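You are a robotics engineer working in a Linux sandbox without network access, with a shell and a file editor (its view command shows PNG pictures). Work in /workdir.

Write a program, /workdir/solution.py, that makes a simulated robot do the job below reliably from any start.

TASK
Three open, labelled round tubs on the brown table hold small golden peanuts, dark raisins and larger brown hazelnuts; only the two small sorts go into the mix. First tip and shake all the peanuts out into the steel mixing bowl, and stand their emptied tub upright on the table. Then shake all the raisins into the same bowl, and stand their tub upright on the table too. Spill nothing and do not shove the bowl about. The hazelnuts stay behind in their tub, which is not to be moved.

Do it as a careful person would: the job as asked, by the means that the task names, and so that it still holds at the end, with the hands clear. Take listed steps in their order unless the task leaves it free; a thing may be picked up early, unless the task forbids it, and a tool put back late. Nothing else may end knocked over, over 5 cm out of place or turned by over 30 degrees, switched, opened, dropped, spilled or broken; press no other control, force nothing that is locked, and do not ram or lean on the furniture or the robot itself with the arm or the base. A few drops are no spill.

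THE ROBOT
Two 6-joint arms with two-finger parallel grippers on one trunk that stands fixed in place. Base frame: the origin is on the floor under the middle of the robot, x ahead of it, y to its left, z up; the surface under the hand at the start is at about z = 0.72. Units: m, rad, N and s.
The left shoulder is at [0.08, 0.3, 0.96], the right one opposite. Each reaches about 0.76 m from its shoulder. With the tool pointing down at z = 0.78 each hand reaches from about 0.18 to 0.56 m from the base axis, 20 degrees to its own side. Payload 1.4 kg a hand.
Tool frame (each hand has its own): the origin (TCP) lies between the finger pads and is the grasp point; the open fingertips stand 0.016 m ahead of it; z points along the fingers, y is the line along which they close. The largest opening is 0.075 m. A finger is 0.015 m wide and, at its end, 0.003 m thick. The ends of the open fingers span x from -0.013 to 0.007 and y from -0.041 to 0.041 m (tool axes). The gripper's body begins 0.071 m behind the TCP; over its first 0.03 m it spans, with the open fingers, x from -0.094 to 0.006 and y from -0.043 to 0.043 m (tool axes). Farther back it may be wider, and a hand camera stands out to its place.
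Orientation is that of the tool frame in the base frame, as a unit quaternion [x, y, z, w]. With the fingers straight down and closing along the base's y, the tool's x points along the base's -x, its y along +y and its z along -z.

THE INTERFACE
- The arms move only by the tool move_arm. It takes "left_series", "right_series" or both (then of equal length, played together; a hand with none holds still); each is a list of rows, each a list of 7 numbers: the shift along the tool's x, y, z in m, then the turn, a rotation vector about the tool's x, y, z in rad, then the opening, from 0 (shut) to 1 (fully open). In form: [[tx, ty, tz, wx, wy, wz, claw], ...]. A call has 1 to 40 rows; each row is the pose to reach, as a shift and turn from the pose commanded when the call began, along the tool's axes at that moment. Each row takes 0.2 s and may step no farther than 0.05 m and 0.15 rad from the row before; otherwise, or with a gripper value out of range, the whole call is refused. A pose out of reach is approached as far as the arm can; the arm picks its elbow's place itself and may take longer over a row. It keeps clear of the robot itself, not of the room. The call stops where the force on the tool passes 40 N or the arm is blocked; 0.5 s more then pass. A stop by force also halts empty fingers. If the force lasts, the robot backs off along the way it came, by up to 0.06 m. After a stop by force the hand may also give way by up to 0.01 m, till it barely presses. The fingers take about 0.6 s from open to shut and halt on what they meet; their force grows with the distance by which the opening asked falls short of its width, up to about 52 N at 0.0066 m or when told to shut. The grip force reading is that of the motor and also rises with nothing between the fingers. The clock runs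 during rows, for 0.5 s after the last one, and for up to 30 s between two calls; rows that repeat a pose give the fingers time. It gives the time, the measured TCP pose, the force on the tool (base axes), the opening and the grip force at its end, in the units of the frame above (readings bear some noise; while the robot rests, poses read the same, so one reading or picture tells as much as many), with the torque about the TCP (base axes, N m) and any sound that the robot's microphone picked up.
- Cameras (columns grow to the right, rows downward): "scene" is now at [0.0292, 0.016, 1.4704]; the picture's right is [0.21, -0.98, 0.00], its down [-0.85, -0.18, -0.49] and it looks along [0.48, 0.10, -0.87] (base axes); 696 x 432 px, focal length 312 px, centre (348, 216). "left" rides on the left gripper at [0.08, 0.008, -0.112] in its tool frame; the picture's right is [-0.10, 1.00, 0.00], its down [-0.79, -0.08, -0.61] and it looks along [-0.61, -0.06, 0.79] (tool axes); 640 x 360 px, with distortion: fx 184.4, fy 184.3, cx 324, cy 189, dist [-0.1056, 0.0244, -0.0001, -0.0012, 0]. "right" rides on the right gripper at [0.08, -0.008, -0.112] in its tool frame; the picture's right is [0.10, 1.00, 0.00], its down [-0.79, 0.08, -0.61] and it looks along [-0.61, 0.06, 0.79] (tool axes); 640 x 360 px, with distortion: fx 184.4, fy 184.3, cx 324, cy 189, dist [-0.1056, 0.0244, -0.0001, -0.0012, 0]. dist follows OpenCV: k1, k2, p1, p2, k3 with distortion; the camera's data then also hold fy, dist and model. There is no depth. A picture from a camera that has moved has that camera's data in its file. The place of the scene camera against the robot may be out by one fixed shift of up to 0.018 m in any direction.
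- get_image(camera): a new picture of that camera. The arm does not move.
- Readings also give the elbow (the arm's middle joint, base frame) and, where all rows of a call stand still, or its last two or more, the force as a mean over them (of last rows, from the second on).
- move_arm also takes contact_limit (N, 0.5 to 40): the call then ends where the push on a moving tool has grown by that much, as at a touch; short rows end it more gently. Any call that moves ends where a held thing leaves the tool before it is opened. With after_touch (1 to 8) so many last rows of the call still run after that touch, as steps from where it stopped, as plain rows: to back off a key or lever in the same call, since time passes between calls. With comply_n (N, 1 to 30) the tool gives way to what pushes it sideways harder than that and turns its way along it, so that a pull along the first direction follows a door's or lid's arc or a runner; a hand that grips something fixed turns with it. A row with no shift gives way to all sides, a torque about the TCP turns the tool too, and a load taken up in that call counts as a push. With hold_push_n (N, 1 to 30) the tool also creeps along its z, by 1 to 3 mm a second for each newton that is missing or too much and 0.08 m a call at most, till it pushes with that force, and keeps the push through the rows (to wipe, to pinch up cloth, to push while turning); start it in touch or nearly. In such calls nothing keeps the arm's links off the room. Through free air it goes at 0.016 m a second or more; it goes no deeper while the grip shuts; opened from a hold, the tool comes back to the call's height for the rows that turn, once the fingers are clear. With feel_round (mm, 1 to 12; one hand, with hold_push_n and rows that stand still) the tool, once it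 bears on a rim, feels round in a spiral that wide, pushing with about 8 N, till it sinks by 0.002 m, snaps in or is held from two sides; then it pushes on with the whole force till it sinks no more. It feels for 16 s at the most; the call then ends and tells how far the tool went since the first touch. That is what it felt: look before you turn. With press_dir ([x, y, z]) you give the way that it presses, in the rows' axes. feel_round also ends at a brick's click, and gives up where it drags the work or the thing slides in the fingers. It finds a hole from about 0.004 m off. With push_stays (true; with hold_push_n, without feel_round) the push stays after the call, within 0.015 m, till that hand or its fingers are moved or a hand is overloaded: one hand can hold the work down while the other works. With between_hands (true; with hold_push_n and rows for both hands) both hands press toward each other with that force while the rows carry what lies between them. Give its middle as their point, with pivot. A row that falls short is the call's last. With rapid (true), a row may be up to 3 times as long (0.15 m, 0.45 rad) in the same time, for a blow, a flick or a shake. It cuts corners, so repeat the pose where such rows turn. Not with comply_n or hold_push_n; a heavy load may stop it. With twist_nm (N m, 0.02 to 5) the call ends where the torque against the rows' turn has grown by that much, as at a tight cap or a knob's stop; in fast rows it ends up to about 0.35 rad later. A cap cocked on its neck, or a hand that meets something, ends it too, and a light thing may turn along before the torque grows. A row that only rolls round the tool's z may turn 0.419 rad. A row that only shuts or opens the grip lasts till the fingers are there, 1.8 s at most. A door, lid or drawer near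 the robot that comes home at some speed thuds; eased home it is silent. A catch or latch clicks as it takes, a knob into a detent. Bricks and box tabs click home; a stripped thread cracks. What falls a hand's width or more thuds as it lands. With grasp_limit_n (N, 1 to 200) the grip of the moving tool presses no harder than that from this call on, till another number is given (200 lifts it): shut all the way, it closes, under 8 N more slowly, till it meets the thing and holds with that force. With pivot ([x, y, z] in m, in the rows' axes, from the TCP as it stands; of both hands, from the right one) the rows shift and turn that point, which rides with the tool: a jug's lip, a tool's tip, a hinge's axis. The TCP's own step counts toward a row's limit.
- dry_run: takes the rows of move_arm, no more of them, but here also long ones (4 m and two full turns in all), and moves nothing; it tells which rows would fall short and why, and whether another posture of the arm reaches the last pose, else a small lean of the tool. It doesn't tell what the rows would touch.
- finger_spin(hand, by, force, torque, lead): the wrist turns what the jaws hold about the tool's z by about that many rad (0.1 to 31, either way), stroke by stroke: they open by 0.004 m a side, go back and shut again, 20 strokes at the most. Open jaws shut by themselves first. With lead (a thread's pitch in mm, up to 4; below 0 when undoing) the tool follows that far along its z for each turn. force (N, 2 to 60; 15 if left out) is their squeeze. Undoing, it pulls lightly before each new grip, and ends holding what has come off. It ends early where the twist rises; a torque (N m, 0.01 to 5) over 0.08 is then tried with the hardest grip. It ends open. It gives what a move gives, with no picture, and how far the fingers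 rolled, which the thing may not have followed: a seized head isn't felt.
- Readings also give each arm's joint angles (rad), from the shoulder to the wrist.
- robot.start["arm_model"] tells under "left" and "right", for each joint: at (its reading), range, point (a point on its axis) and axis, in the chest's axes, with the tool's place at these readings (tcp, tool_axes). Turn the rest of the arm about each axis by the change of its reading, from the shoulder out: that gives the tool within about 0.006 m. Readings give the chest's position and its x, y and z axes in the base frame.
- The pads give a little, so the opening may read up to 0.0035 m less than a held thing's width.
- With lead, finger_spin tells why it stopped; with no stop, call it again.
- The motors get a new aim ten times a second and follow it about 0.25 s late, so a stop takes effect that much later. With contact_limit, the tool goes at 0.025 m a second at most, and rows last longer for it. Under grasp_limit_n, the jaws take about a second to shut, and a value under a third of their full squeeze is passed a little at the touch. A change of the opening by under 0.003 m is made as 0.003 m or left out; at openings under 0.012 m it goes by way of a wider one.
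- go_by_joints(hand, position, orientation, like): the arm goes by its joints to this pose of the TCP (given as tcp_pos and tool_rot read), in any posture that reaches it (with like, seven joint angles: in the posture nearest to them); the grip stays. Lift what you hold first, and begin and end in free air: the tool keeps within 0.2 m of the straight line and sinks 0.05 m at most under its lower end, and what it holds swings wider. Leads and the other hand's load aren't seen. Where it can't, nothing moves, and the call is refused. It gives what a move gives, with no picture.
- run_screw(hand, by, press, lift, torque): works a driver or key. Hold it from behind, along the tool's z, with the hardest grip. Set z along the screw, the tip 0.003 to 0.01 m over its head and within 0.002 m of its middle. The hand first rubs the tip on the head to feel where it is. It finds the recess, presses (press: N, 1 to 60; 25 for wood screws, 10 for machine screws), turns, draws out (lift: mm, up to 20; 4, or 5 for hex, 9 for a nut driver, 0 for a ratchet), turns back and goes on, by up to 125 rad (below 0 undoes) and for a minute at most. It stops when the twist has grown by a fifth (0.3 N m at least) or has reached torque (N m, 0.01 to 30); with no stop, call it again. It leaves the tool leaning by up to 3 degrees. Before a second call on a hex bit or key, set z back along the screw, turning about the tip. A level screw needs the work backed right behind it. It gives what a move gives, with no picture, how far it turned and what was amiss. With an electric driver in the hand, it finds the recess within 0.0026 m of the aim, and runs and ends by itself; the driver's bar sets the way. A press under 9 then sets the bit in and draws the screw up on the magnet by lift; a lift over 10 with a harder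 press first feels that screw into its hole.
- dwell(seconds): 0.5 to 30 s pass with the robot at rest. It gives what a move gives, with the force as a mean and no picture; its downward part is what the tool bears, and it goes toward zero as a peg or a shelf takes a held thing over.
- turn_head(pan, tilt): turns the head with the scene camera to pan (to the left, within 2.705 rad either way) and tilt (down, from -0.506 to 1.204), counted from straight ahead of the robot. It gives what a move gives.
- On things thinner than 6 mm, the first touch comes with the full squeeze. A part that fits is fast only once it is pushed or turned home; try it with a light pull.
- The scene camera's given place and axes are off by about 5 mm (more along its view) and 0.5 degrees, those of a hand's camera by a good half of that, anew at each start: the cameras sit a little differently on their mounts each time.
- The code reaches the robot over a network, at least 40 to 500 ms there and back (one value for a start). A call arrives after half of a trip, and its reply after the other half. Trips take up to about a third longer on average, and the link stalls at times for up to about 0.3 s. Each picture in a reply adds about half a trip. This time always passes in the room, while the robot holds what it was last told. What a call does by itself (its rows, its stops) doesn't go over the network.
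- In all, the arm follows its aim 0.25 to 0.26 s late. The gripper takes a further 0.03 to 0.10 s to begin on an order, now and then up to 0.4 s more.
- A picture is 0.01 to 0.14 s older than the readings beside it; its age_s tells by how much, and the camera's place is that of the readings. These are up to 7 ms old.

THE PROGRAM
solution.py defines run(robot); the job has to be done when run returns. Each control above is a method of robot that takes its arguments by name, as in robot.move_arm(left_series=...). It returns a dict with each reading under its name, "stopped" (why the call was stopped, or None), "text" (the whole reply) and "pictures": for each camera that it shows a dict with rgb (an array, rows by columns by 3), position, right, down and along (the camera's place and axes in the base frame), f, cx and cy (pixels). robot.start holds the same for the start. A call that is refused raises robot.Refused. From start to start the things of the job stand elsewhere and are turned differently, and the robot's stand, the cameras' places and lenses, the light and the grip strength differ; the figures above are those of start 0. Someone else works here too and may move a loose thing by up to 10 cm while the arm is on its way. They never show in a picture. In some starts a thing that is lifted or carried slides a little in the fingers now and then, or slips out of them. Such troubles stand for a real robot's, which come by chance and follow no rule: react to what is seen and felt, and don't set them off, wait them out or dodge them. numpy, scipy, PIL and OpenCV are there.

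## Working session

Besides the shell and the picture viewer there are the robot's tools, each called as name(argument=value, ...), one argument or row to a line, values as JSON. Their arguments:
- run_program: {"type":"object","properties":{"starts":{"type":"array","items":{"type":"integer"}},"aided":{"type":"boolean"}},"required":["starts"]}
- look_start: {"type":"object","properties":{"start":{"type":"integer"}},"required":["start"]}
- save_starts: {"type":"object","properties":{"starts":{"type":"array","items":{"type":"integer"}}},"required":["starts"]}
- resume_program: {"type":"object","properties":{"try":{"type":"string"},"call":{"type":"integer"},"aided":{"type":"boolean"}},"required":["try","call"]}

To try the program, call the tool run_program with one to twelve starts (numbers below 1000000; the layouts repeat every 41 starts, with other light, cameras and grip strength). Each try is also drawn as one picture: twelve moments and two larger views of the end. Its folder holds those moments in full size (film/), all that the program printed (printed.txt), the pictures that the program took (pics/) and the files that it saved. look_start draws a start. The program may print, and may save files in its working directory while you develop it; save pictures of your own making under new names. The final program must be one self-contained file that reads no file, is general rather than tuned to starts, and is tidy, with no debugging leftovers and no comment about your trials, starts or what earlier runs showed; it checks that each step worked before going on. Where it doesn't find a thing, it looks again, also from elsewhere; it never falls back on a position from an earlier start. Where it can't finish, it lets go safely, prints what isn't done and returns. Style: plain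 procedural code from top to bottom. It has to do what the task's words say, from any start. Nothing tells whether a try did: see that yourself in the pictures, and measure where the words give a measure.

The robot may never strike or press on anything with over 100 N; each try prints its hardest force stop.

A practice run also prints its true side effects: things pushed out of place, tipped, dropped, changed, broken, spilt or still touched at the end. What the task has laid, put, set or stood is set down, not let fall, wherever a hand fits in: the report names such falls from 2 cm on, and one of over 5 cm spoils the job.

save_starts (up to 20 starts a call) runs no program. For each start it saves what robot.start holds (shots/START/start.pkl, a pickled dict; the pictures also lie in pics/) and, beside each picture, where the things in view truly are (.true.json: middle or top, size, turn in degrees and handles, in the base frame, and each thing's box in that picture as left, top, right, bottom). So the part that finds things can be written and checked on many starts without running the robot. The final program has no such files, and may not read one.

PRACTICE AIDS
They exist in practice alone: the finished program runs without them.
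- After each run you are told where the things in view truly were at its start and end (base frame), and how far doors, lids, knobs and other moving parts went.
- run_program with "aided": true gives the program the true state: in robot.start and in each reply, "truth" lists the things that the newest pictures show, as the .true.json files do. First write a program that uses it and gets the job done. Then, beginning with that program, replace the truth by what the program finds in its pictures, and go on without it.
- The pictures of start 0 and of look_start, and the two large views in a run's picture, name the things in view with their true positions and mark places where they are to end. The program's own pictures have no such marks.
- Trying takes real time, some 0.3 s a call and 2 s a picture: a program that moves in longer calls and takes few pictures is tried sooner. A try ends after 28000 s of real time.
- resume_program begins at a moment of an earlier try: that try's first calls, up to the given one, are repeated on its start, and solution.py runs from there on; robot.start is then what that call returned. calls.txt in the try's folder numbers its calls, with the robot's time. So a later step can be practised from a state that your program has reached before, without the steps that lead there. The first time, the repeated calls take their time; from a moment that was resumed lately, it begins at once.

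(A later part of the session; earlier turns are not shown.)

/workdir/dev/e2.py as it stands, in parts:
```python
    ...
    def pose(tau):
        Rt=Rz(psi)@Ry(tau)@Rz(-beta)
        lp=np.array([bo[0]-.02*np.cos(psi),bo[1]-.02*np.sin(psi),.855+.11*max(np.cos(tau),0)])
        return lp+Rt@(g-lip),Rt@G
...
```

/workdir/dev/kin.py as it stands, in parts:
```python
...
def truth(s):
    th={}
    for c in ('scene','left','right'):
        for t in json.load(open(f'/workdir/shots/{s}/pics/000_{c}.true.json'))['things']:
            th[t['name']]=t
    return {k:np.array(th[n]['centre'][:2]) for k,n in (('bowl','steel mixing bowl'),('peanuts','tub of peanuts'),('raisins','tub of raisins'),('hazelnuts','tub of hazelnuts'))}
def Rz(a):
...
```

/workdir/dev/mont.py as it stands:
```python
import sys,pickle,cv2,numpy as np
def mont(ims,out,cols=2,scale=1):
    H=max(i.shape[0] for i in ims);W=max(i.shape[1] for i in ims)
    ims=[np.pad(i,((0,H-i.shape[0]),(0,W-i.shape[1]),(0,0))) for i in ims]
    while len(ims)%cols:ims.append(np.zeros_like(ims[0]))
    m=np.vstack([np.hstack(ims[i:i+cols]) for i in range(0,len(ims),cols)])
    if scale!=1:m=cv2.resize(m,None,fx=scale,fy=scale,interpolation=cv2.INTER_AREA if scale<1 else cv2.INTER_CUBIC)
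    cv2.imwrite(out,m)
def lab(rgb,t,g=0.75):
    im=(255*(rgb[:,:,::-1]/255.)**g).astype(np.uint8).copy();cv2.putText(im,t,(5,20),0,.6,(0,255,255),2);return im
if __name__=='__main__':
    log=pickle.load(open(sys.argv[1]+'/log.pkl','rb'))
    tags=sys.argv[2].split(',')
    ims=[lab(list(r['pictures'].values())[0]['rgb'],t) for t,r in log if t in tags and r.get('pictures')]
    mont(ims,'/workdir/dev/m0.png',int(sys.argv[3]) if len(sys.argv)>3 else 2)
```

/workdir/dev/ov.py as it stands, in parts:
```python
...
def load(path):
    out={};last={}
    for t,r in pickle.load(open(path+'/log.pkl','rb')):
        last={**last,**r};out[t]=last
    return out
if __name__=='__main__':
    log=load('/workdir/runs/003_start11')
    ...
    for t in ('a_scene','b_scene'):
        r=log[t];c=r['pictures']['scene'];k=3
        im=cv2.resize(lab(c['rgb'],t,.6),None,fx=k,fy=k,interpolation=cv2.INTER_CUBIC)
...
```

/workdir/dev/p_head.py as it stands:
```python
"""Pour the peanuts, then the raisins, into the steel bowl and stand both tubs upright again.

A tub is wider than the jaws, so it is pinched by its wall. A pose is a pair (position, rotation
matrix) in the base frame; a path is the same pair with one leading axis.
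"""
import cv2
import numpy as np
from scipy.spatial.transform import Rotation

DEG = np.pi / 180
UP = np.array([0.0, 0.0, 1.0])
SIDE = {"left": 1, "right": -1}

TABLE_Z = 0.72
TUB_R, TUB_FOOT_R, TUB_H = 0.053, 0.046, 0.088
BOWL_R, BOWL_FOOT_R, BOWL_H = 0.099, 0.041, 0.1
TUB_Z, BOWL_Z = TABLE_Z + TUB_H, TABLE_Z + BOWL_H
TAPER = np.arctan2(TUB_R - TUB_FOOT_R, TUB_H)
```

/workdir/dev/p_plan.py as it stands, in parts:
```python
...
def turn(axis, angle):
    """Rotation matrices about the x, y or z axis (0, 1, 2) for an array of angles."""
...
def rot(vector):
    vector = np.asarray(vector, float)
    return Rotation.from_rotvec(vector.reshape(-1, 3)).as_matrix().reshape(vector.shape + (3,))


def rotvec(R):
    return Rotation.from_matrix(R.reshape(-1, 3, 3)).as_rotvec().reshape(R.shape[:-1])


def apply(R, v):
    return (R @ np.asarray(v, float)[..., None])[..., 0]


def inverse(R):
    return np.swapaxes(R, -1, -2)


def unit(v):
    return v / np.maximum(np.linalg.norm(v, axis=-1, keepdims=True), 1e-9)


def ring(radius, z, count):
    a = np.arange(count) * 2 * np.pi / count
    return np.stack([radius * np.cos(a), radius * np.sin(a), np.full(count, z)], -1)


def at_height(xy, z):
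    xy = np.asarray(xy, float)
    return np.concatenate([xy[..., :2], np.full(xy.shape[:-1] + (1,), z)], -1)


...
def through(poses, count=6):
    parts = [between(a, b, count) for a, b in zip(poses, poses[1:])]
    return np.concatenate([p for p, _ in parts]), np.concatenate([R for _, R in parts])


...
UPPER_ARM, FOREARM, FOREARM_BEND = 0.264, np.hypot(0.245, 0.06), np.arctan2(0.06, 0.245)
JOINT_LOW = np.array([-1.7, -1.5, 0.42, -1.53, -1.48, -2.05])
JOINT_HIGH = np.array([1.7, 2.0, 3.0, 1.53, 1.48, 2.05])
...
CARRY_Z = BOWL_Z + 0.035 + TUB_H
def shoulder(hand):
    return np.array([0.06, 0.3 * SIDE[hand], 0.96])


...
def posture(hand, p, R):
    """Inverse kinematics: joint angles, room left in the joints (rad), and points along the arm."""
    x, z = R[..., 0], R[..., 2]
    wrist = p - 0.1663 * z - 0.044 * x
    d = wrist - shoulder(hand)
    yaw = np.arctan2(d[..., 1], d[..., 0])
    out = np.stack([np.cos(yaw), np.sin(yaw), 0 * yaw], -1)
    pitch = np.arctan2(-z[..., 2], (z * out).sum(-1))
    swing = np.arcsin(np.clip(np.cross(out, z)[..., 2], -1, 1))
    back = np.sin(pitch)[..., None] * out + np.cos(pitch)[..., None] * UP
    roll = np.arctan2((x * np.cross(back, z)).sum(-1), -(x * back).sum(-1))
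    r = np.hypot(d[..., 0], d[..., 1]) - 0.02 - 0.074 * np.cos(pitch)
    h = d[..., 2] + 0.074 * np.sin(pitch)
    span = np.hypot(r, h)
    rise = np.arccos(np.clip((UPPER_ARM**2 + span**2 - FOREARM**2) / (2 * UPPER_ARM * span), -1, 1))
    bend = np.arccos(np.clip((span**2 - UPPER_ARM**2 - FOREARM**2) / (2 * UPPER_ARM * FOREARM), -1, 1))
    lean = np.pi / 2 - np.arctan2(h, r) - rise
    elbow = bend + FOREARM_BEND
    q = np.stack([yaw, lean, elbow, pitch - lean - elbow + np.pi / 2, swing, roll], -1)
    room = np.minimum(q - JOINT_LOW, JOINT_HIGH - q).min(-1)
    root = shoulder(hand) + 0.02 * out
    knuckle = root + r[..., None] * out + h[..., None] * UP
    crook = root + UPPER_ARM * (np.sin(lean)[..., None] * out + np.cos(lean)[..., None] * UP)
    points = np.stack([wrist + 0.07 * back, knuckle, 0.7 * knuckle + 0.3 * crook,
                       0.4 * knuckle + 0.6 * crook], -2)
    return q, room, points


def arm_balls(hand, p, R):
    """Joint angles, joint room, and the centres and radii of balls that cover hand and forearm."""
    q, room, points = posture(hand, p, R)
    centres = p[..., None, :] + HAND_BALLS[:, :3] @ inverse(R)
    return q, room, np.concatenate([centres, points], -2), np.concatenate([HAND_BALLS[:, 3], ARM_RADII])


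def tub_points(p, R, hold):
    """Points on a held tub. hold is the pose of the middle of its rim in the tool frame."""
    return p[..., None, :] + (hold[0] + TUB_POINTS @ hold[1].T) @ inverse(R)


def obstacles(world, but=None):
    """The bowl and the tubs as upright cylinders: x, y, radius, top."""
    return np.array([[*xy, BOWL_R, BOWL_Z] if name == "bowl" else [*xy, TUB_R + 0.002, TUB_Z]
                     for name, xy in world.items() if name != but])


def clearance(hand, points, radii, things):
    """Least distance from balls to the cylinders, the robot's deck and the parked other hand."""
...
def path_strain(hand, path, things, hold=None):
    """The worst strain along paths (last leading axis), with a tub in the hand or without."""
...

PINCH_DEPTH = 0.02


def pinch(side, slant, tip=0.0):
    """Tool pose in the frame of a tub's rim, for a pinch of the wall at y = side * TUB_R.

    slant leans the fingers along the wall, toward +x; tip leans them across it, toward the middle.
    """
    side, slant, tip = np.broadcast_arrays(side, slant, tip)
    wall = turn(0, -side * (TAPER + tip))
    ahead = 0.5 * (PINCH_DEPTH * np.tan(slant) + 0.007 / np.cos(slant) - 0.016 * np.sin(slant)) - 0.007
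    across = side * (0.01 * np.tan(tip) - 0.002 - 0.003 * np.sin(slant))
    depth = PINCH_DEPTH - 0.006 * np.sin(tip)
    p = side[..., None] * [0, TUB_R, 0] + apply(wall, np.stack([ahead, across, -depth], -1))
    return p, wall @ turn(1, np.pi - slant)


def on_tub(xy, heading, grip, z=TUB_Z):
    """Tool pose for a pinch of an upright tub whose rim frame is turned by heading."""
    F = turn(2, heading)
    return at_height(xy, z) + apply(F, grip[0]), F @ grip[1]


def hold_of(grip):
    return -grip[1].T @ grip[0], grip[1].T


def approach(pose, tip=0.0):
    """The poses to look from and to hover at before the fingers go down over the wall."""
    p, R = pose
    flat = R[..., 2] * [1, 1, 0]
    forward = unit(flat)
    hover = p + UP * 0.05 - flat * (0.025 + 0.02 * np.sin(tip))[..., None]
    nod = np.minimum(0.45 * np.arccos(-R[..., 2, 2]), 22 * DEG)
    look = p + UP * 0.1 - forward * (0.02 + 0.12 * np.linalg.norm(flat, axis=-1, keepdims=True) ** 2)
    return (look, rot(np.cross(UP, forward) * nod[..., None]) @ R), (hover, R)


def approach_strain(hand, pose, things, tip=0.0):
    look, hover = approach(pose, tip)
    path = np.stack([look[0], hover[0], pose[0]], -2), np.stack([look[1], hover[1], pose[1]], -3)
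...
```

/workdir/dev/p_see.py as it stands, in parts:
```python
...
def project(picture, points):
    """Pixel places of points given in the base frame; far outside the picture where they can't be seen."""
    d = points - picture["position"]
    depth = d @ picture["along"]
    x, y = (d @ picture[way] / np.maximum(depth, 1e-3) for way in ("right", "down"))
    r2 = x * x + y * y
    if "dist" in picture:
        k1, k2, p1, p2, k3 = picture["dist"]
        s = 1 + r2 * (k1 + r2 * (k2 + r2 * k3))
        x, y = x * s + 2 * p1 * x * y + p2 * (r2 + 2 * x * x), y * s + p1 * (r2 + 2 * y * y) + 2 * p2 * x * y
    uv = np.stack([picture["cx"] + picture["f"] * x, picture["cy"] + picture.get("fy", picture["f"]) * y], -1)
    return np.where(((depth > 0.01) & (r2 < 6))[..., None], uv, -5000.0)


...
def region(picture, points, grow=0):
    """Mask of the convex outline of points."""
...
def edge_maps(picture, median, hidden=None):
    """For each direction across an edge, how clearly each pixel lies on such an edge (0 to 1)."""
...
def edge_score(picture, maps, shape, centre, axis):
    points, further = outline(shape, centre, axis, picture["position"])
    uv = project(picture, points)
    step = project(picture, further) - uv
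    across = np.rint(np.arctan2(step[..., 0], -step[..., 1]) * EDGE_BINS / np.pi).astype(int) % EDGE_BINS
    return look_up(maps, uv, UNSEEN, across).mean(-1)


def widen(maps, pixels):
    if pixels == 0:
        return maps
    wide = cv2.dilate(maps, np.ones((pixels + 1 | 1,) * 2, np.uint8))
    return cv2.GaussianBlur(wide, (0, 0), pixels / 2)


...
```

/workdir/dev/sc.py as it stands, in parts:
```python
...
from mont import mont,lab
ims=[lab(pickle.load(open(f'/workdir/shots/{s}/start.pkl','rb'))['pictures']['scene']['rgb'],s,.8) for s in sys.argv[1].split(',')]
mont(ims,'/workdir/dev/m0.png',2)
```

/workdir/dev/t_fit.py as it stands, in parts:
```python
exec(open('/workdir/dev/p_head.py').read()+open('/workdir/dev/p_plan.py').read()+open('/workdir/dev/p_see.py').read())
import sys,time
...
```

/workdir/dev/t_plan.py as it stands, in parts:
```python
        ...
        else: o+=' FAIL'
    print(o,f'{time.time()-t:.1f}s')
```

View /workdir/dev/m0.png

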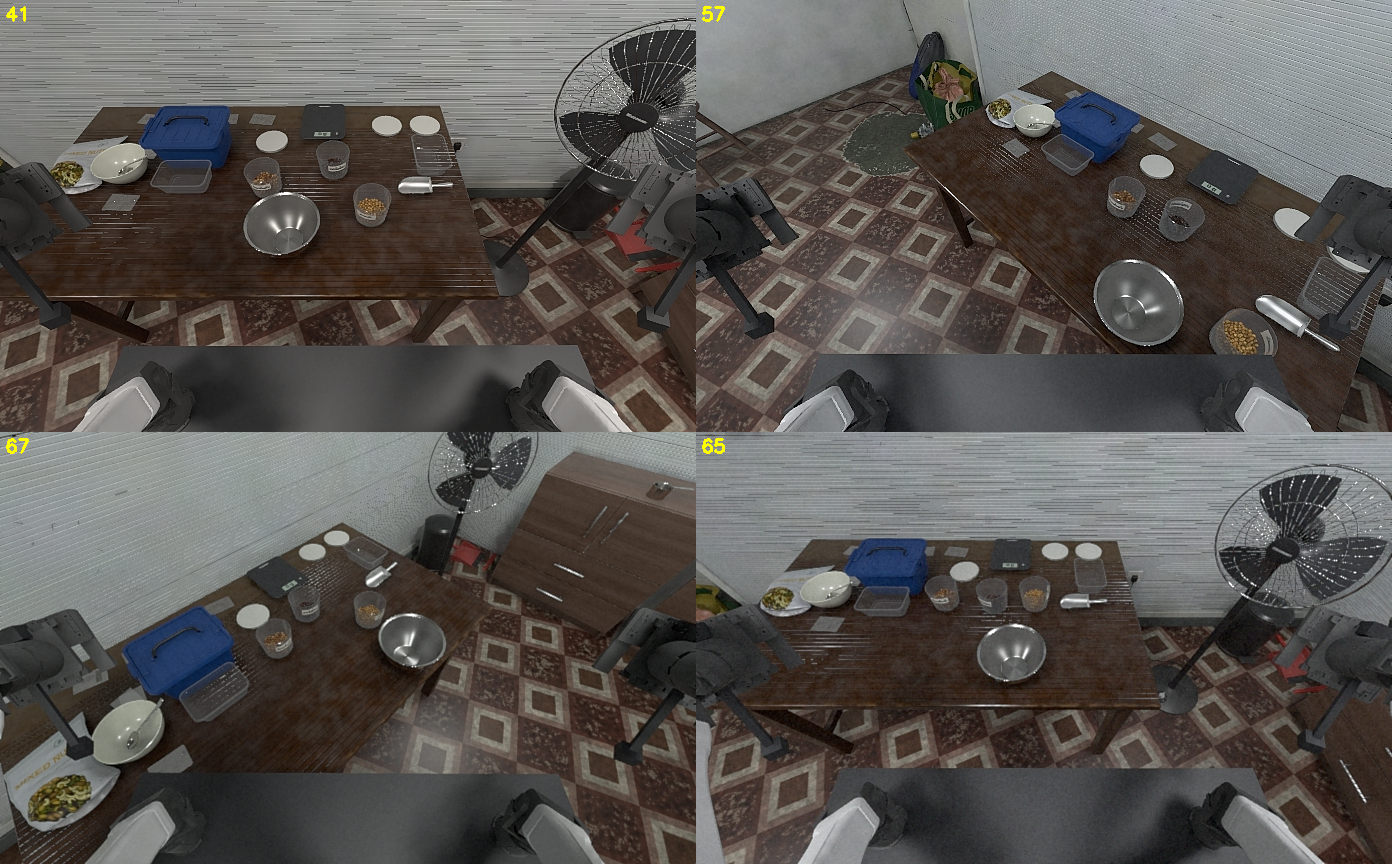

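```bash
cd /workdir && cat > dev/t_sc.py <<'E'
exec(open('/workdir/dev/p_head.py').read()+open('/workdir/dev/p_plan.py').read()+open('/workdir/dev/p_see.py').read())
import sys,time,pickle,glob
sys.path.insert(0,'/workdir/dev')
from ov import load
from kin import truth
np.set_printoptions(precision=3,suppress=True,linewidth=200)
def scenes():
    for p in sorted(glob.glob('/workdir/runs/007_start*')):
        s=int(p.split('start')[1]);yield s,load(p)['a_scene']['pictures']['scene'],truth(s%41)
    for s in range(31):
        yield s,pickle.load(open(f'/workdir/shots/{s}/start.pkl','rb'))['pictures']['scene'],truth(s)
def peaks(picture,maps,shape,count):
    z=BOWL_Z if shape=='bowl' else TUB_Z
    grid=np.stack(np.meshgrid(np.arange(.1,.95,.008),np.arange(-.75,.75,.008),indexing='ij'),-1)
    sc=edge_score(picture,widen(maps,2),shape,at_height(grid,z),UP).astype(np.float32)
    top=np.argwhere(sc==cv2.dilate(sc,np.ones((9,9),np.uint8)))
    top=top[np.argsort(-sc[tuple(top.T)])[:count]]
    out=[]
    fine=np.stack(np.meshgrid(*[np.linspace(-.012,.012,13)]*2,np.linspace(-.02,.02,5)),-1).reshape(-1,3)
    m=widen(maps,1)
    for i in top:
        c=at_height(grid[tuple(i)],z);ray=(c-picture['position']);ray/=-ray[2]
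        cs=c+fine*[1,1,0]+fine[:,2:]*ray
        s=edge_score(picture,m,shape,cs,UP);k=s.argmax()
        out.append((s[k],c+fine[k]*[1,1,0]))
    return sorted(out,key=lambda o:-o[0])
if __name__=='__main__':
  for s,pic,w in scenes():
    t=time.time()
    maps=edge_maps(pic,3)
    o=f'{s:2d} '
    for shape,n in (('bowl',6),('tub',20)):
        P=peaks(pic,maps,shape,n)
        for sc,c in P[:2 if shape=='bowl' else 6]:
            k=[k for k in w if np.linalg.norm(w[k]-c[:2])<.04]
            o+=f"{k[0][:3] if k else '---'} {sc:.2f} "
            if k and k[0] in('bowl',) and shape=='bowl':o+=str(((c[:2]-w[k[0]])*1000).round().astype(int))
        o+='| '
    print(o,f'{time.time()-t:.1f}')
E
python3 dev/t_sc.py
```

```text
41 bow 0.78 [15  4]--- 0.55 | pea 0.74 rai 0.71 haz 0.68 --- 0.63 --- 0.57 --- 0.55 |  1.7
44 bow 0.80 [ 9 10]--- 0.58 | rai 0.73 pea 0.72 haz 0.70 --- 0.61 --- 0.57 --- 0.57 |  1.6
45 bow 0.81 [ 8 -4]--- 0.53 | pea 0.75 rai 0.72 haz 0.68 --- 0.60 --- 0.60 --- 0.54 |  1.7
46 bow 0.80 [11 13]--- 0.52 | pea 0.71 rai 0.69 haz 0.69 --- 0.62 --- 0.60 --- 0.56 |  1.4
49 bow 0.78 [ 9 -3]--- 0.53 | rai 0.72 pea 0.71 haz 0.60 --- 0.54 --- 0.53 --- 0.52 |  1.6
53 bow 0.80 [6 0]--- 0.55 | rai 0.71 pea 0.71 --- 0.63 haz 0.62 --- 0.58 --- 0.57 |  1.7
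55 bow 0.79 [ 9 13]--- 0.53 | rai 0.73 pea 0.72 haz 0.67 --- 0.58 --- 0.56 --- 0.55 |  1.4
57 bow 0.80 [-13  -6]--- 0.52 | rai 0.74 haz 0.73 pea 0.63 --- 0.56 --- 0.53 --- 0.52 |  1.6
60 bow 0.77 [16 17]--- 0.51 | pea 0.71 rai 0.70 haz 0.66 --- 0.55 --- 0.55 --- 0.51 |  1.5
63 bow 0.80 [6 2]--- 0.52 | pea 0.71 rai 0.71 haz 0.70 --- 0.59 --- 0.58 --- 0.55 |  1.5
65 bow 0.77 [13 -4]--- 0.54 | pea 0.69 rai 0.68 haz 0.67 --- 0.58 --- 0.58 --- 0.54 |  1.7
67 bow 0.77 [ 3 -3]--- 0.51 | haz 0.69 pea 0.68 rai 0.66 --- 0.58 --- 0.54 --- 0.53 |  1.6
 0 bow 0.74 [ 5 -2]--- 0.53 | pea 0.73 rai 0.70 haz 0.68 --- 0.59 --- 0.54 --- 0.54 |  1.6
 1 bow 0.75 [15  4]--- 0.54 | pea 0.76 rai 0.72 --- 0.63 --- 0.56 --- 0.56 haz 0.54 |  1.6
 2 bow 0.79 [ 5 11]--- 0.50 | pea 0.76 rai 0.74 haz 0.65 --- 0.62 --- 0.62 --- 0.54 |  1.6
 3 bow 0.79 [19 -4]--- 0.58 | rai 0.74 pea 0.72 haz 0.71 --- 0.62 --- 0.57 --- 0.53 |  1.6
 4 bow 0.75 [20 -8]rai 0.55 | pea 0.71 rai 0.70 haz 0.66 --- 0.60 --- 0.55 --- 0.54 |  1.6
 5 bow 0.79 [13  5]--- 0.51 | pea 0.71 haz 0.69 rai 0.68 --- 0.63 --- 0.60 --- 0.53 |  1.7
 6 bow 0.78 [9 3]--- 0.51 | pea 0.73 rai 0.73 --- 0.62 --- 0.61 haz 0.59 --- 0.56 |  1.5
 7 bow 0.79 [-2 -4]--- 0.54 | pea 0.75 rai 0.71 haz 0.60 --- 0.58 --- 0.57 --- 0.54 |  1.5
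 8 bow 0.79 [1 9]--- 0.48 | rai 0.70 pea 0.69 haz 0.60 --- 0.54 --- 0.54 --- 0.54 |  1.4
 9 bow 0.73 [8 5]--- 0.57 | pea 0.73 rai 0.71 haz 0.69 --- 0.59 --- 0.58 --- 0.55 |  1.4
10 bow 0.78 [ 4 17]--- 0.54 | pea 0.76 rai 0.71 haz 0.69 --- 0.63 --- 0.59 --- 0.52 |  1.4
11 bow 0.80 [ 8 -2]--- 0.50 | haz 0.74 rai 0.74 pea 0.72 --- 0.58 --- 0.54 --- 0.54 |  1.4
12 bow 0.77 [6 8]--- 0.51 | rai 0.72 pea 0.71 --- 0.63 haz 0.58 --- 0.56 --- 0.56 |  1.4
13 bow 0.77 [ 2 -2]--- 0.55 | pea 0.72 haz 0.71 rai 0.68 --- 0.62 --- 0.56 --- 0.54 |  1.4
14 bow 0.73 [-1  5]--- 0.55 | pea 0.75 rai 0.74 haz 0.69 --- 0.57 --- 0.55 --- 0.54 |  1.4
15 bow 0.78 [4 2]--- 0.53 | rai 0.71 pea 0.71 haz 0.70 --- 0.57 --- 0.57 --- 0.54 |  1.5
16 bow 0.68 [-5 -6]--- 0.51 | haz 0.72 rai 0.68 --- 0.60 --- 0.57 --- 0.51 --- 0.51 |  1.4
17 bow 0.80 [11  6]--- 0.56 | rai 0.74 pea 0.72 --- 0.63 --- 0.59 --- 0.56 haz 0.55 |  1.4
18 bow 0.79 [16  3]--- 0.52 | pea 0.76 rai 0.73 haz 0.73 --- 0.59 --- 0.56 --- 0.52 |  1.4
19 bow 0.67 [14 13]--- 0.50 | rai 0.72 pea 0.72 haz 0.68 --- 0.54 --- 0.50 --- 0.50 |  1.4
20 bow 0.77 [12  2]--- 0.52 | pea 0.76 rai 0.72 haz 0.66 --- 0.62 --- 0.57 --- 0.55 |  1.5
21 bow 0.80 [-2 -6]--- 0.59 | pea 0.75 rai 0.72 haz 0.70 --- 0.56 --- 0.56 --- 0.56 |  1.6
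22 bow 0.77 [16 -8]--- 0.52 | rai 0.72 pea 0.72 haz 0.66 --- 0.59 --- 0.54 --- 0.53 |  1.3
23 bow 0.77 [10  4]--- 0.55 | pea 0.73 rai 0.72 haz 0.63 --- 0.59 --- 0.55 --- 0.54 |  1.4
24 bow 0.78 [9 2]--- 0.50 | pea 0.71 rai 0.70 haz 0.68 --- 0.57 --- 0.54 --- 0.53 |  1.5
25 bow 0.79 [ 5 -1]--- 0.52 | pea 0.74 rai 0.69 haz 0.61 --- 0.61 --- 0.54 --- 0.51 |  1.4
26 bow 0.77 [ 15 -11]--- 0.49 | haz 0.69 pea 0.68 rai 0.66 --- 0.56 --- 0.54 --- 0.52 |  1.4
27 bow 0.74 [-5 13]--- 0.55 | rai 0.73 pea 0.73 haz 0.72 --- 0.59 --- 0.56 --- 0.54 |  1.5
28 bow 0.78 [2 5]--- 0.57 | haz 0.71 rai 0.70 pea 0.69 --- 0.61 --- 0.57 --- 0.55 |  1.5
29 bow 0.76 [0 1]--- 0.51 | pea 0.74 rai 0.69 --- 0.62 haz 0.61 --- 0.56 --- 0.52 |  1.5
30 bow 0.78 [17 15]--- 0.53 | pea 0.74 rai 0.72 haz 0.66 --- 0.62 --- 0.58 --- 0.56 |  1.6
```

```bash
cd /workdir && cat > dev/t_sc2.py <<'E'
exec(open('/workdir/dev/t_sc.py').read().split("if __name__")[0])
from mont import mont,lab
import os
if not os.path.exists('/workdir/dev/cands.pkl'):
    C=[]
    for s,pic,w in scenes():
        maps=edge_maps(pic,3)
        C.append((s,pic,w,peaks(pic,maps,'bowl',4),peaks(pic,maps,'tub',20)))
    pickle.dump(C,open('/workdir/dev/cands.pkl','wb'))
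C=pickle.load(open('/workdir/dev/cands.pkl','rb'))
rows=[]
for s,pic,w,B,T in C[:12]+C[12:24]:
    ims={}
    f=0
    for sc,c in T:
        k=[k for k in w if np.linalg.norm(w[k]-c[:2])<.04 and k!='bowl']
        if not k:
            f+=1
            if f>2: continue
        u=project(pic,c-UP*.045).round().astype(int)
        im=np.pad(pic['rgb'],((30,30),(30,30),(0,0)))[u[1]+4:u[1]+56,u[0]+6:u[0]+54]
        ims[k[0] if k else f]=lab(cv2.resize(im,None,fx=2,fy=2,interpolation=cv2.INTER_CUBIC),'',.8)
    rows+=[ims.get(k,np.zeros((104,96,3),np.uint8)) for k in ('peanuts','hazelnuts','raisins',1,2)]
mont(rows,'/workdir/dev/m0.png',15)
E
python3 dev/t_sc2.py
```

```text
(no output)
```

View /workdir/dev/m0.png

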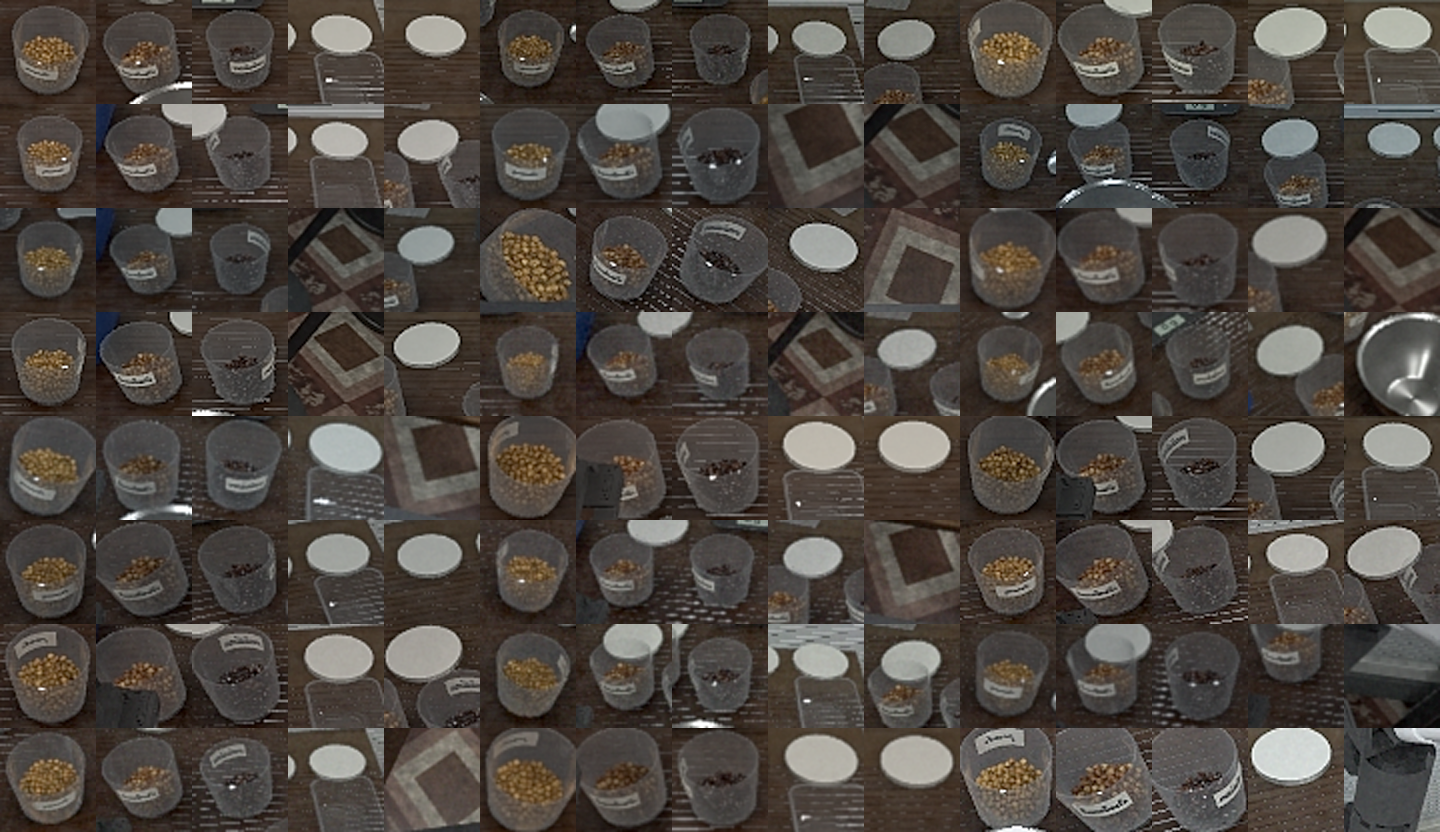

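```bash
cd /workdir && cat > dev/t_sc3.py <<'E'
exec(open('/workdir/dev/t_sc.py').read().split("if __name__")[0])
C=pickle.load(open('/workdir/dev/cands.pkl','rb'))
F={}
for s,pic,w,B,T in C:
    rgb=pic['rgb'].astype(float)
    bowl=rgb[region(pic,B[0][1]+ring(.07,0,16))]
    white=np.median(bowl/bowl.mean(1,keepdims=True),0)
    rgb=rgb/white
    o={}
    for sc,c in T:
        k=[k for k in w if np.linalg.norm(w[k]-c[:2])<.04 and k!='bowl'];k=k[0] if k else 'no'
        if k=='no' and sc<.5: continue
        body=region(pic,c+TUB_POINTS*[.9,.9,1]);out=region(pic,c+TUB_POINTS,4)&~region(pic,c+TUB_POINTS,1)
        fill=region(pic,c+np.concatenate([ring(.04,-.083,12),ring(.042,-.06,12)]))
        if fill.sum()<20 or out.sum()<20: continue
        wall=np.median(rgb[body][:,2]);
        pale=wall/np.percentile(rgb[out][:,2],30)
        dull=np.percentile(rgb[body][:,2],70)/np.percentile(rgb[body][:,2],25)
        px=rgb[fill];ch=(px[:,0]-px[:,2])
        top=px[ch>=np.percentile(ch,70)].mean(0)
        gold=(top[0]-top[2])/wall
        hue=(top[1]-top[2])/(top[0]-top[2])
        up=rgb[body&~fill]; sat=np.median((up[:,0]-up[:,2])/(up[:,2]+1)) if len(up) else 1
        dark=np.percentile(px[:,1],10)/wall
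        F.setdefault(k,[]).append((s,sc,pale,dull,gold,hue,sat,dark));o[k]=hue
    if 'peanuts' in o and 'hazelnuts' in o:F.setdefault('diff',[]).append((s,o['peanuts']-o['hazelnuts']))
print('s,sc,pale,dull,gold,hue,sat,dark')
for k,v in F.items():
    v=np.array(v);print(k,len(v));print(np.percentile(v,[0,5,50,95,100],axis=0))
v=np.array(F['no']);print(v[(v[:,2]>1.3)&(v[:,3]<1.6)&(v[:,6]<.25)])
E
python3 dev/t_sc3.py
```

```text
s,sc,pale,dull,gold,hue,sat,dark
peanuts 42
[[ 0.     0.628  2.28   1.163  0.932  0.522  0.007  0.733]
 [ 2.05   0.68   2.392  1.178  0.953  0.527  0.04   0.816]
 [21.5    0.723  2.941  1.235  1.065  0.543  0.101  0.961]
 [62.85   0.759  3.538  1.399  1.228  0.552  0.141  1.078]
 [67.     0.763  3.75   1.41   1.293  0.556  0.15   1.087]]
raisins 43
[[ 0.     0.661  2.     1.1    0.087  0.058  0.027  0.422]
 [ 2.1    0.676  2.135  1.134  0.107  0.089  0.034  0.501]
 [21.     0.714  2.476  1.167  0.147  0.177  0.077  0.658]
 [62.7    0.739  3.068  1.255  0.183  0.325  0.115  0.773]
 [67.     0.744  3.133  1.327  0.185  0.351  0.122  0.801]]
hazelnuts 44
[[ 0.     0.529  1.9    1.164  0.311  0.357  0.015  0.348]
 [ 2.15   0.559  2.224  1.171  0.541  0.414  0.021  0.604]
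 [21.5    0.678  3.     1.244  0.647  0.433  0.079  0.789]
 [62.55   0.725  3.91   2.172  0.805  0.451  0.104  0.895]
 [67.     0.738  4.095  3.2    0.831  0.454  0.292  0.944]]
no 248
[[  0.      0.5     0.479   1.159  -0.025 -22.497  -0.528   0.159]
 [  1.      0.503   0.983   1.323   0.011   0.234  -0.032   0.187]
 [ 22.      0.537   2.537   2.75    0.173   0.351   0.01    0.515]
 [ 65.      0.62    6.      5.182   0.754   0.588   0.526   0.935]
 [ 67.      0.635   6.95    5.917   1.665   2.985   1.832   1.113]]
diff 42
[[ 0.     0.071]
 [ 2.05   0.091]
 [21.5    0.106]
 [62.85   0.139]
 [67.     0.19 ]]
[[41.     0.516  4.     1.316  0.031  0.577  0.012  0.808]
 [44.     0.502  3.333  1.196  0.048  0.561  0.018  0.841]
 [46.     0.53   3.286  1.317  0.025  0.504  0.006  0.773]
 [57.     0.505  6.667  1.291  0.037  0.555  0.001  0.838]
 [63.     0.51   4.25   1.295  0.025  0.503  0.008  0.808]
 [65.     0.538  3.045  1.311  0.041  0.59   0.005  0.839]
 [65.     0.51   3.206  1.159  0.036  0.641  0.002  0.898]
 [67.     0.543  2.783  1.418  0.016  0.56  -0.     0.879]
 [ 1.     0.507  2.7    1.318  0.014  1.602 -0.045  0.357]
 [ 7.     0.502  3.053  1.373  0.038  0.483  0.004  0.798]
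 [10.     0.509  1.371  1.256  0.108  0.256  0.147  0.945]
 [11.     0.504  3.04   1.441  0.033  0.54   0.002  0.838]
 [14.     0.502  2.824  1.579  0.032  0.378 -0.01   0.65 ]
 [15.     0.505  2.923  1.397  0.036  0.554  0.001  0.808]
 [16.     0.506  1.889  1.533  0.028  0.594 -0.007  0.789]
 [17.     0.518  1.389  1.39   0.066 -0.087 -0.528  0.624]
 [17.     0.515  2.789  1.384  0.035  0.585 -0.     0.754]
 [17.     0.512  1.786  1.429  0.148  0.274  0.085  0.507]
 [21.     0.51   3.5    1.224  0.021  0.477  0.006  0.842]
 [22.     0.508  3.5    1.375  0.037  0.469  0.008  0.72 ]
 [24.     0.514  3.     1.236  0.034  0.503  0.005  0.825]
 [26.     0.506  2.467  1.516  0.017 -0.181 -0.005  0.818]
 [29.     0.515  2.938  1.326  0.028  0.524 -0.005  0.846]
 [29.     0.507  4.25   1.365 -0.025  0.687 -0.039  0.831]]
```

```bash
cd /workdir && cp dev/p_plan.py dev/p_plan_old.py && python3 - <<'E'
s=open('dev/p_plan.py').read()
s=s.replace("""    room = np.minimum(q - JOINT_LOW, JOINT_HIGH - q).min(-1)
""","""    room = np.minimum(np.minimum(q - JOINT_LOW, JOINT_HIGH - q).min(-1), 7 * (FULL_SPAN - span))
""").replace("JOINT_LOW = np.array([-1.7, -1.5, 0.42,","FULL_SPAN = 0.514\nJOINT_LOW = np.array([-1.7, -1.5, 0.0,")
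s=s[:s.index("PINCH_DEPTH = 0.02")]+'''PINCH_DEPTH = 0.02
POUR_SLANTS, CARRY_SLANTS = np.array([44, 49, 54]) * DEG, np.array([0, 18, 32]) * DEG
TIPS = np.array([0, 8, 16, 24, 30, 36, 42, 48]) * DEG
REGRASP_COST = 5.0


def pinch(side, slant, tip=0.0):
    """Tool pose in the frame of a tub's rim, for a pinch of the wall at y = side * TUB_R.

    slant leans the fingers along the wall, toward +x. tip leans them across it, toward the middle,
    which reaches farther; the tub then tilts by as much while the fingers close.
    """
    ahead = 0.5 * (PINCH_DEPTH * np.tan(slant) + 0.007 / np.cos(slant) - 0.016 * np.sin(slant)) - 0.007
    across = side * (TUB_R - 0.0035 - 0.003 * np.sin(slant))
    return np.array([ahead, across, -PINCH_DEPTH]), turn(0, -side * (TAPER + tip)) @ turn(1, np.pi - slant)


def flip(pose):
    """The tub's pose in the tool frame from the tool's pose in the tub's frame, or the other way."""
    return -pose[1].T @ pose[0], pose[1].T


def on_tub(xy, heading, grip):
    """Tool pose for a pinch of a standing tub whose rim frame is turned by heading."""
    F = turn(2, heading)
    return at_height(xy, TUB_Z) + apply(F, grip[0]), F @ grip[1]


def approach(pose):
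    """The poses to look from and to hover at before the fingers go down over the wall."""
    p, R = pose
    wall_up = unit(UP - R[..., 1] * R[..., 2:, 1])
    hover = p + 0.05 * wall_up + UP * 0.012 * (1 - wall_up[..., 2:]) - 0.02 * R[..., 2]
    flat = R[..., 2] * [1, 1, 0]
    nod = np.minimum(0.45 * np.arccos(-R[..., 2, 2]), 22 * DEG)
    look = p + UP * 0.1 - unit(flat) * (0.02 + 0.12 * (flat * flat).sum(-1, keepdims=True))
    return (look, rot(np.cross(UP, unit(flat)) * nod[..., None]) @ R), (hover, R)


def approach_strain(hand, pose, things):
    look, hover = approach(pose)
    path = np.stack([look[0], hover[0], pose[0]], -2), np.stack([look[1], hover[1], pose[1]], -3)
    return path_strain(hand, path, things)


def pour_poses(frames, hold, bowl):
    """Tool poses that keep a tub's lowest lip just short of the bowl's middle, low over its rim."""
    axis = frames[..., 2]
    toward = unit(axis * [1, 1, 0] + 0.1 * axis[..., -1:, :] * [1, 1, 0] * np.maximum(axis[..., 2:], 0))
    cos, sin = axis[..., 2:], np.linalg.norm(axis[..., :2], axis=-1, keepdims=True)
    lip = at_height(bowl, BOWL_Z + 0.028) - 0.012 * toward + UP * (TUB_H + 0.007) * np.maximum(cos, 0)
    R = frames @ hold[1].T
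    return lip - TUB_R * (cos * toward - sin * UP) - apply(R, hold[0]), R, lip


def pour_strain(hand, frames, hold, world, name):
    p, R, lip = pour_poses(frames, hold, world["bowl"])
    cost = path_strain(hand, (p, R), obstacles(world, name), hold)
    _, _, centres, radii = arm_balls(hand, p, R)
    offset = centres - lip[..., None, :]
    offset[..., 2] = np.maximum(offset[..., 2], 0)
    stream = (np.linalg.norm(offset, axis=-1) - radii).min(-1)
    pinch_low = frames[..., 2, 1] * np.sign(flip(hold)[0][1]) < 0.1
    flowing = frames[..., 2, 2] < np.cos(65 * DEG)
    return np.where((flowing & ((stream < 0.04) | pinch_low)).any(-1), np.inf, cost)


def plan_pours(hand, hold, world, name):
    """Ways to pour, best first: the cost, and the tub's frames from upright to mouth down."""
    way, lip, tilt = np.meshgrid(np.arange(0, 360, 10) * DEG, np.arange(-80, 81, 16) * DEG,
                                 np.array([120, 126, 132]) * DEG, indexing="ij")
    ends = (turn(2, way) @ turn(1, tilt) @ turn(2, -lip)).reshape(-1, 3, 3)
    shortfall = ((132 * DEG - tilt.ravel()) / (12 * DEG)) ** 2
    end_cost = pour_strain(hand, ends[:, None], hold, world, name) + shortfall
    order = [i for i in np.argsort(end_cost)[:24] if np.isfinite(end_cost[i])]
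    if not order:
        return []
    reach = world["bowl"] - shoulder(hand)[:2]
    starts = turn(2, np.arctan2(reach[1], reach[0]) + np.arange(-60, 61, 15) * DEG)[:, None]
    spin = rotvec(ends[order] @ inverse(starts))
    frames = rot(spin[:, :, None] * np.linspace(0, 1, 14)[:, None]) @ starts[:, :, None]
    cost = (pour_strain(hand, frames, hold, world, name) + shortfall[order]
            + 0.3 * np.linalg.norm(spin, axis=-1) - 0.6)
    cost[frames[..., 2, 2].argmin(-1) < 12] = np.inf
    pours = [(cost[i, j], rot(spin[i, j] * np.linspace(0, 1, 61)[:, None]) @ starts[i, 0])
             for i, j in enumerate(cost.argmin(1)) if np.isfinite(cost[i, j])]
    return sorted(pours, key=lambda pour: pour[0])


def plan_carry(hand, low, high, hold, things):
    """Cost and poses of the way from a tub on the table (tool pose low) up and across to tool pose high."""
    home = unit((shoulder(hand) - low[0]) * [1, 1, 0])
    rise = max(CARRY_Z - TUB_H - tub_points(*low, hold)[:, 2].min(), 0.02)
    best = np.inf, None
    for shift in (0.0, 0.025, 0.05, 0.08, -0.03, -0.06):
        for early in (0.0, 0.4):
            poses = [(low[0] + UP * 0.02 + home * shift * early, low[1]),
                     (low[0] + UP * rise + home * shift, low[1]), high]
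            cost = path_strain(hand, through(poses, 8), things, hold) + 3 * abs(shift) + 0.02 * early
            if cost < best[0]:
                best = cost, poses
    return best


def pour_table(world, name):
    """For each hand, side of the tub and slant of the fingers: the ways to pour."""
    return [(hand, side, slant, plan_pours(hand, flip(pinch(side, slant)), world, name) if slant in POUR_SLANTS else [])
            for hand in SIDE for side in (1, -1) for slant in (*POUR_SLANTS, *CARRY_SLANTS)]


def plan_pick(table, world, name):
    """The best pinch of a tub: one that allows a pour, else one to bring it nearer. None if there is none."""
    things = obstacles(world, name)
    headings = np.arange(0, 360, 6) * DEG
    options = []
    for hand, side, slant, pours in table:
        poses = on_tub(world[name], headings[:, None] + 0 * TIPS, pinch(side, slant, TIPS))
        own = approach_strain(hand, poses, things) + 1.2 * (TIPS / (35 * DEG)) ** 2
        for i, j in zip(*np.unravel_index(np.argsort(own, axis=None)[:3], own.shape)):
            options.append((own[i, j] + (pours[0][0] if pours else REGRASP_COST), own[i, j], pours,
                            {"hand": hand, "side": side, "slant": slant, "heading": headings[i], "tip": TIPS[j]}))
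    best = None
    for least, own, pours, pick in sorted(options, key=lambda option: option[0])[:30]:
        if least >= (best["cost"] if best else np.inf):
            break
        hand, hold = pick["hand"], flip(pinch(pick["side"], pick["slant"]))
        low = pick_pose(pick, world[name])
        pick["cost"] = own + REGRASP_COST
        for pour_cost, frames in pours[:2]:
            p, R, _ = pour_poses(frames, hold, world["bowl"])
            carry_cost, _ = plan_carry(hand, low, (p[0], R[0]), hold, things)
            pick["cost"] = min(pick["cost"], own + pour_cost + 0.5 * carry_cost)
        if not best or pick["cost"] < best["cost"]:
            best = pick
    return best


def pick_pose(pick, xy):
    return on_tub(xy, pick["heading"], pinch(pick["side"], pick["slant"], pick["tip"]))


def plan_place(hand, high, hold, world, name, spots, next_name):
    """Where to stand a held tub: the place, and the tool's poses from high down to it. None if nowhere.

    spots holds x, y and a cost for each bare place. The tub called next_name has to stay easy to take.
    """
    things = obstacles(world, name)
    gaps = (np.linalg.norm(spots[:, None, :2] - things[:, :2], axis=-1) - things[:, 2] - TUB_R).min(1)
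    spots, gaps = spots[gaps > 0.02], gaps[gaps > 0.02]
    if not len(spots):
        return None
    reach = spots[:, :2] - shoulder(hand)[:2]
    headings = np.arctan2(reach[:, 1], reach[:, 0])[:, None] + np.arange(-96, 97, 12) * DEG
    p, R = on_tub(spots[:, None, :2], headings, flip(hold))
    cost = approach_strain(hand, (p, R), things) + 0.1 * np.linalg.norm(rotvec(R @ high[1].T), axis=-1)
    cost += (spots[:, 2] + 2 * np.exp(-(gaps - 0.02) / 0.015)
             + 1.5 * np.linalg.norm(spots[:, :2] - world[name], axis=-1))[:, None]
    table = pour_table({**world, name: np.array([9.0, 9.0])}, next_name) if next_name else None
    best, tried = None, []
    for i in np.argsort(cost.min(1)):
        j = cost[i].argmin()
        if len(tried) == (16 if next_name == name else 8) or not np.isfinite(cost[i, j]):
            break
        if any(np.linalg.norm(spots[i, :2] - other) < 0.05 for other in tried):
            continue
        tried.append(spots[i, :2])
        low = p[i, j], R[i, j]
        carry_cost, poses = plan_carry(hand, low, high, hold, things)
        total = cost[i, j] + 0.5 * carry_cost
        if next_name and np.isfinite(total):
            pick = plan_pick(table, {**world, name: spots[i, :2]}, next_name)
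            total += pick["cost"] if pick else 20
        if total < (best["cost"] if best else np.inf):
            best = {"cost": total, "xy": spots[i, :2], "heading": headings[i, j], "poses": poses[1::-1]}
    return best
'''
open('dev/p_plan.py','w').write(s)
E
cat > dev/t_plan.py <<'E'
exec(open('dev/p_head.py').read()+open('dev/p_plan.py').read())
import sys,time,json
sys.path.insert(0,'dev')
from kin import truth
def spots_true(s):
    th=[t for c in ('scene','left','right') for t in json.load(open(f'/workdir/shots/{s}/pics/000_{c}.true.json'))['things']]
    T=[t for t in th if t['name']=='brown table'][0]
    g=np.stack(np.meshgrid(np.arange(.2,.85,.02),np.arange(-.7,.7,.02)),-1).reshape(-1,2)
    def loc(t,key): return (g-t[key][:2])@turn(2,t['yaw']*DEG)[:2,:2]
    ok=(np.abs(loc(T,'top'))<np.array(T['size'])/2-.08).all(1)
    for t in th:
        if 'centre' in t and not t['name'].startswith(('tub of','steel')):
            t.setdefault('yaw',0)
            ok&=np.linalg.norm(np.maximum(np.abs(loc(t,'centre'))-np.array(t['size'][:2])/2,0),axis=1)>.075
    return np.c_[g[ok],np.zeros(ok.sum())]
def minclear(hand,pose,things):
    q,room,c,r=arm_balls(hand,*pose);return clearance(hand,c,r,things),room
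seed=int(sys.argv[1]);rng=np.random.default_rng(seed)
for s in (map(int,sys.argv[2].split(',')) if len(sys.argv)>2 else range(31)):
    w=truth(s);o=f'{s:2d}';t=time.time();spots=spots_true(s)
    if seed:
        while 1:
            k=rng.choice(['peanuts','raisins','bowl']);a=rng.uniform(0,7);n=w[k]+rng.uniform(.04,.1)*np.array([np.cos(a),np.sin(a)])
            if all(np.linalg.norm(n-t_[:2])>t_[2]+(.1 if k=='bowl' else .053)+.01 for t_ in obstacles(w,k)) and min(np.linalg.norm(n-shoulder(h)[:2])-.02 for h in SIDE)<.75 and n[0]>.21: break
        w[k]=n;o+=f' {k[:4]} {n.round(2)}'
    for name in ('peanuts','raisins'):
      for rep in range(2):
        tab=pour_table(w,name)
        b=plan_pick(tab,w,name)
        o+=f" | {name[:3]} "
        if not b: o+='FAIL';break
        hand=b['hand'];hold=flip(pinch(b['side'],b['slant']));low=pick_pose(b,w[name])
        cl,room=minclear(hand,low,obstacles(w,name))
        o+=f"{b['cost']:.1f} {hand[0]}{b['side']:+d} sl{b['slant']/DEG:.0f} tip{b['tip']/DEG:.0f} cl{cl*1000:.0f} rm{room:.2f}"
        pours=plan_pours(hand,hold,w,name) if b['slant']>40*DEG else []
        if pours:
            p,R,_=pour_poses(pours[0][1],hold,w['bowl']);high=p[0],R[0];o+=f" tilt{np.arccos(pours[0][1][-1][2,2])/DEG:.0f}"
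        else: high=low[0]+UP*.135+unit((shoulder(hand)-low[0])*[1,1,0])*.05,low[1];o+=' RELOC'
        pl=plan_place(hand,high,hold,w,name,spots,name if not pours else 'raisins' if name=='peanuts' else None)
        if not pl:o+=' NOPLACE';break
        o+=f" pl{pl['cost']:.1f} {(pl['xy']-w[name]).round(2)}";w[name]=pl['xy']
        if pours:break
    print(o,f'{time.time()-t:.0f}s',flush=True)
E
python3 dev/t_plan.py 0
```

```text
 0 | pea 1.5 l+1 sl54 tip0 cl44 rm0.58 tilt126 pl3.5 [-0.01 -0.01] | rai 3.0 l+1 sl54 tip30 cl40 rm0.09 tilt126 pl1.1 [-0.34 -0.27] 5s
 1 | pea 1.5 l-1 sl54 tip0 cl112 rm0.58 tilt126 pl2.6 [-0.    0.01] | rai 2.1 l-1 sl54 tip0 cl29 rm0.20 tilt126 pl0.6 [-0.03 -0.08] 5sTraceback (most recent call last):
  File "/workdir/dev/t_plan.py", line 20, in <module>
    w=truth(s);o=f'{s:2d}';t=time.time();spots=spots_true(s)
                                               ~~~~~~~~~~^^^
  File "/workdir/dev/t_plan.py", line 14, in spots_true
    ok&=np.linalg.norm(np.maximum(np.abs(loc(t,'centre'))-np.array(t['size'][:2])/2,0),axis=1)>.075
                                                                   ~^^^^^^^^
KeyError: 'size'
```

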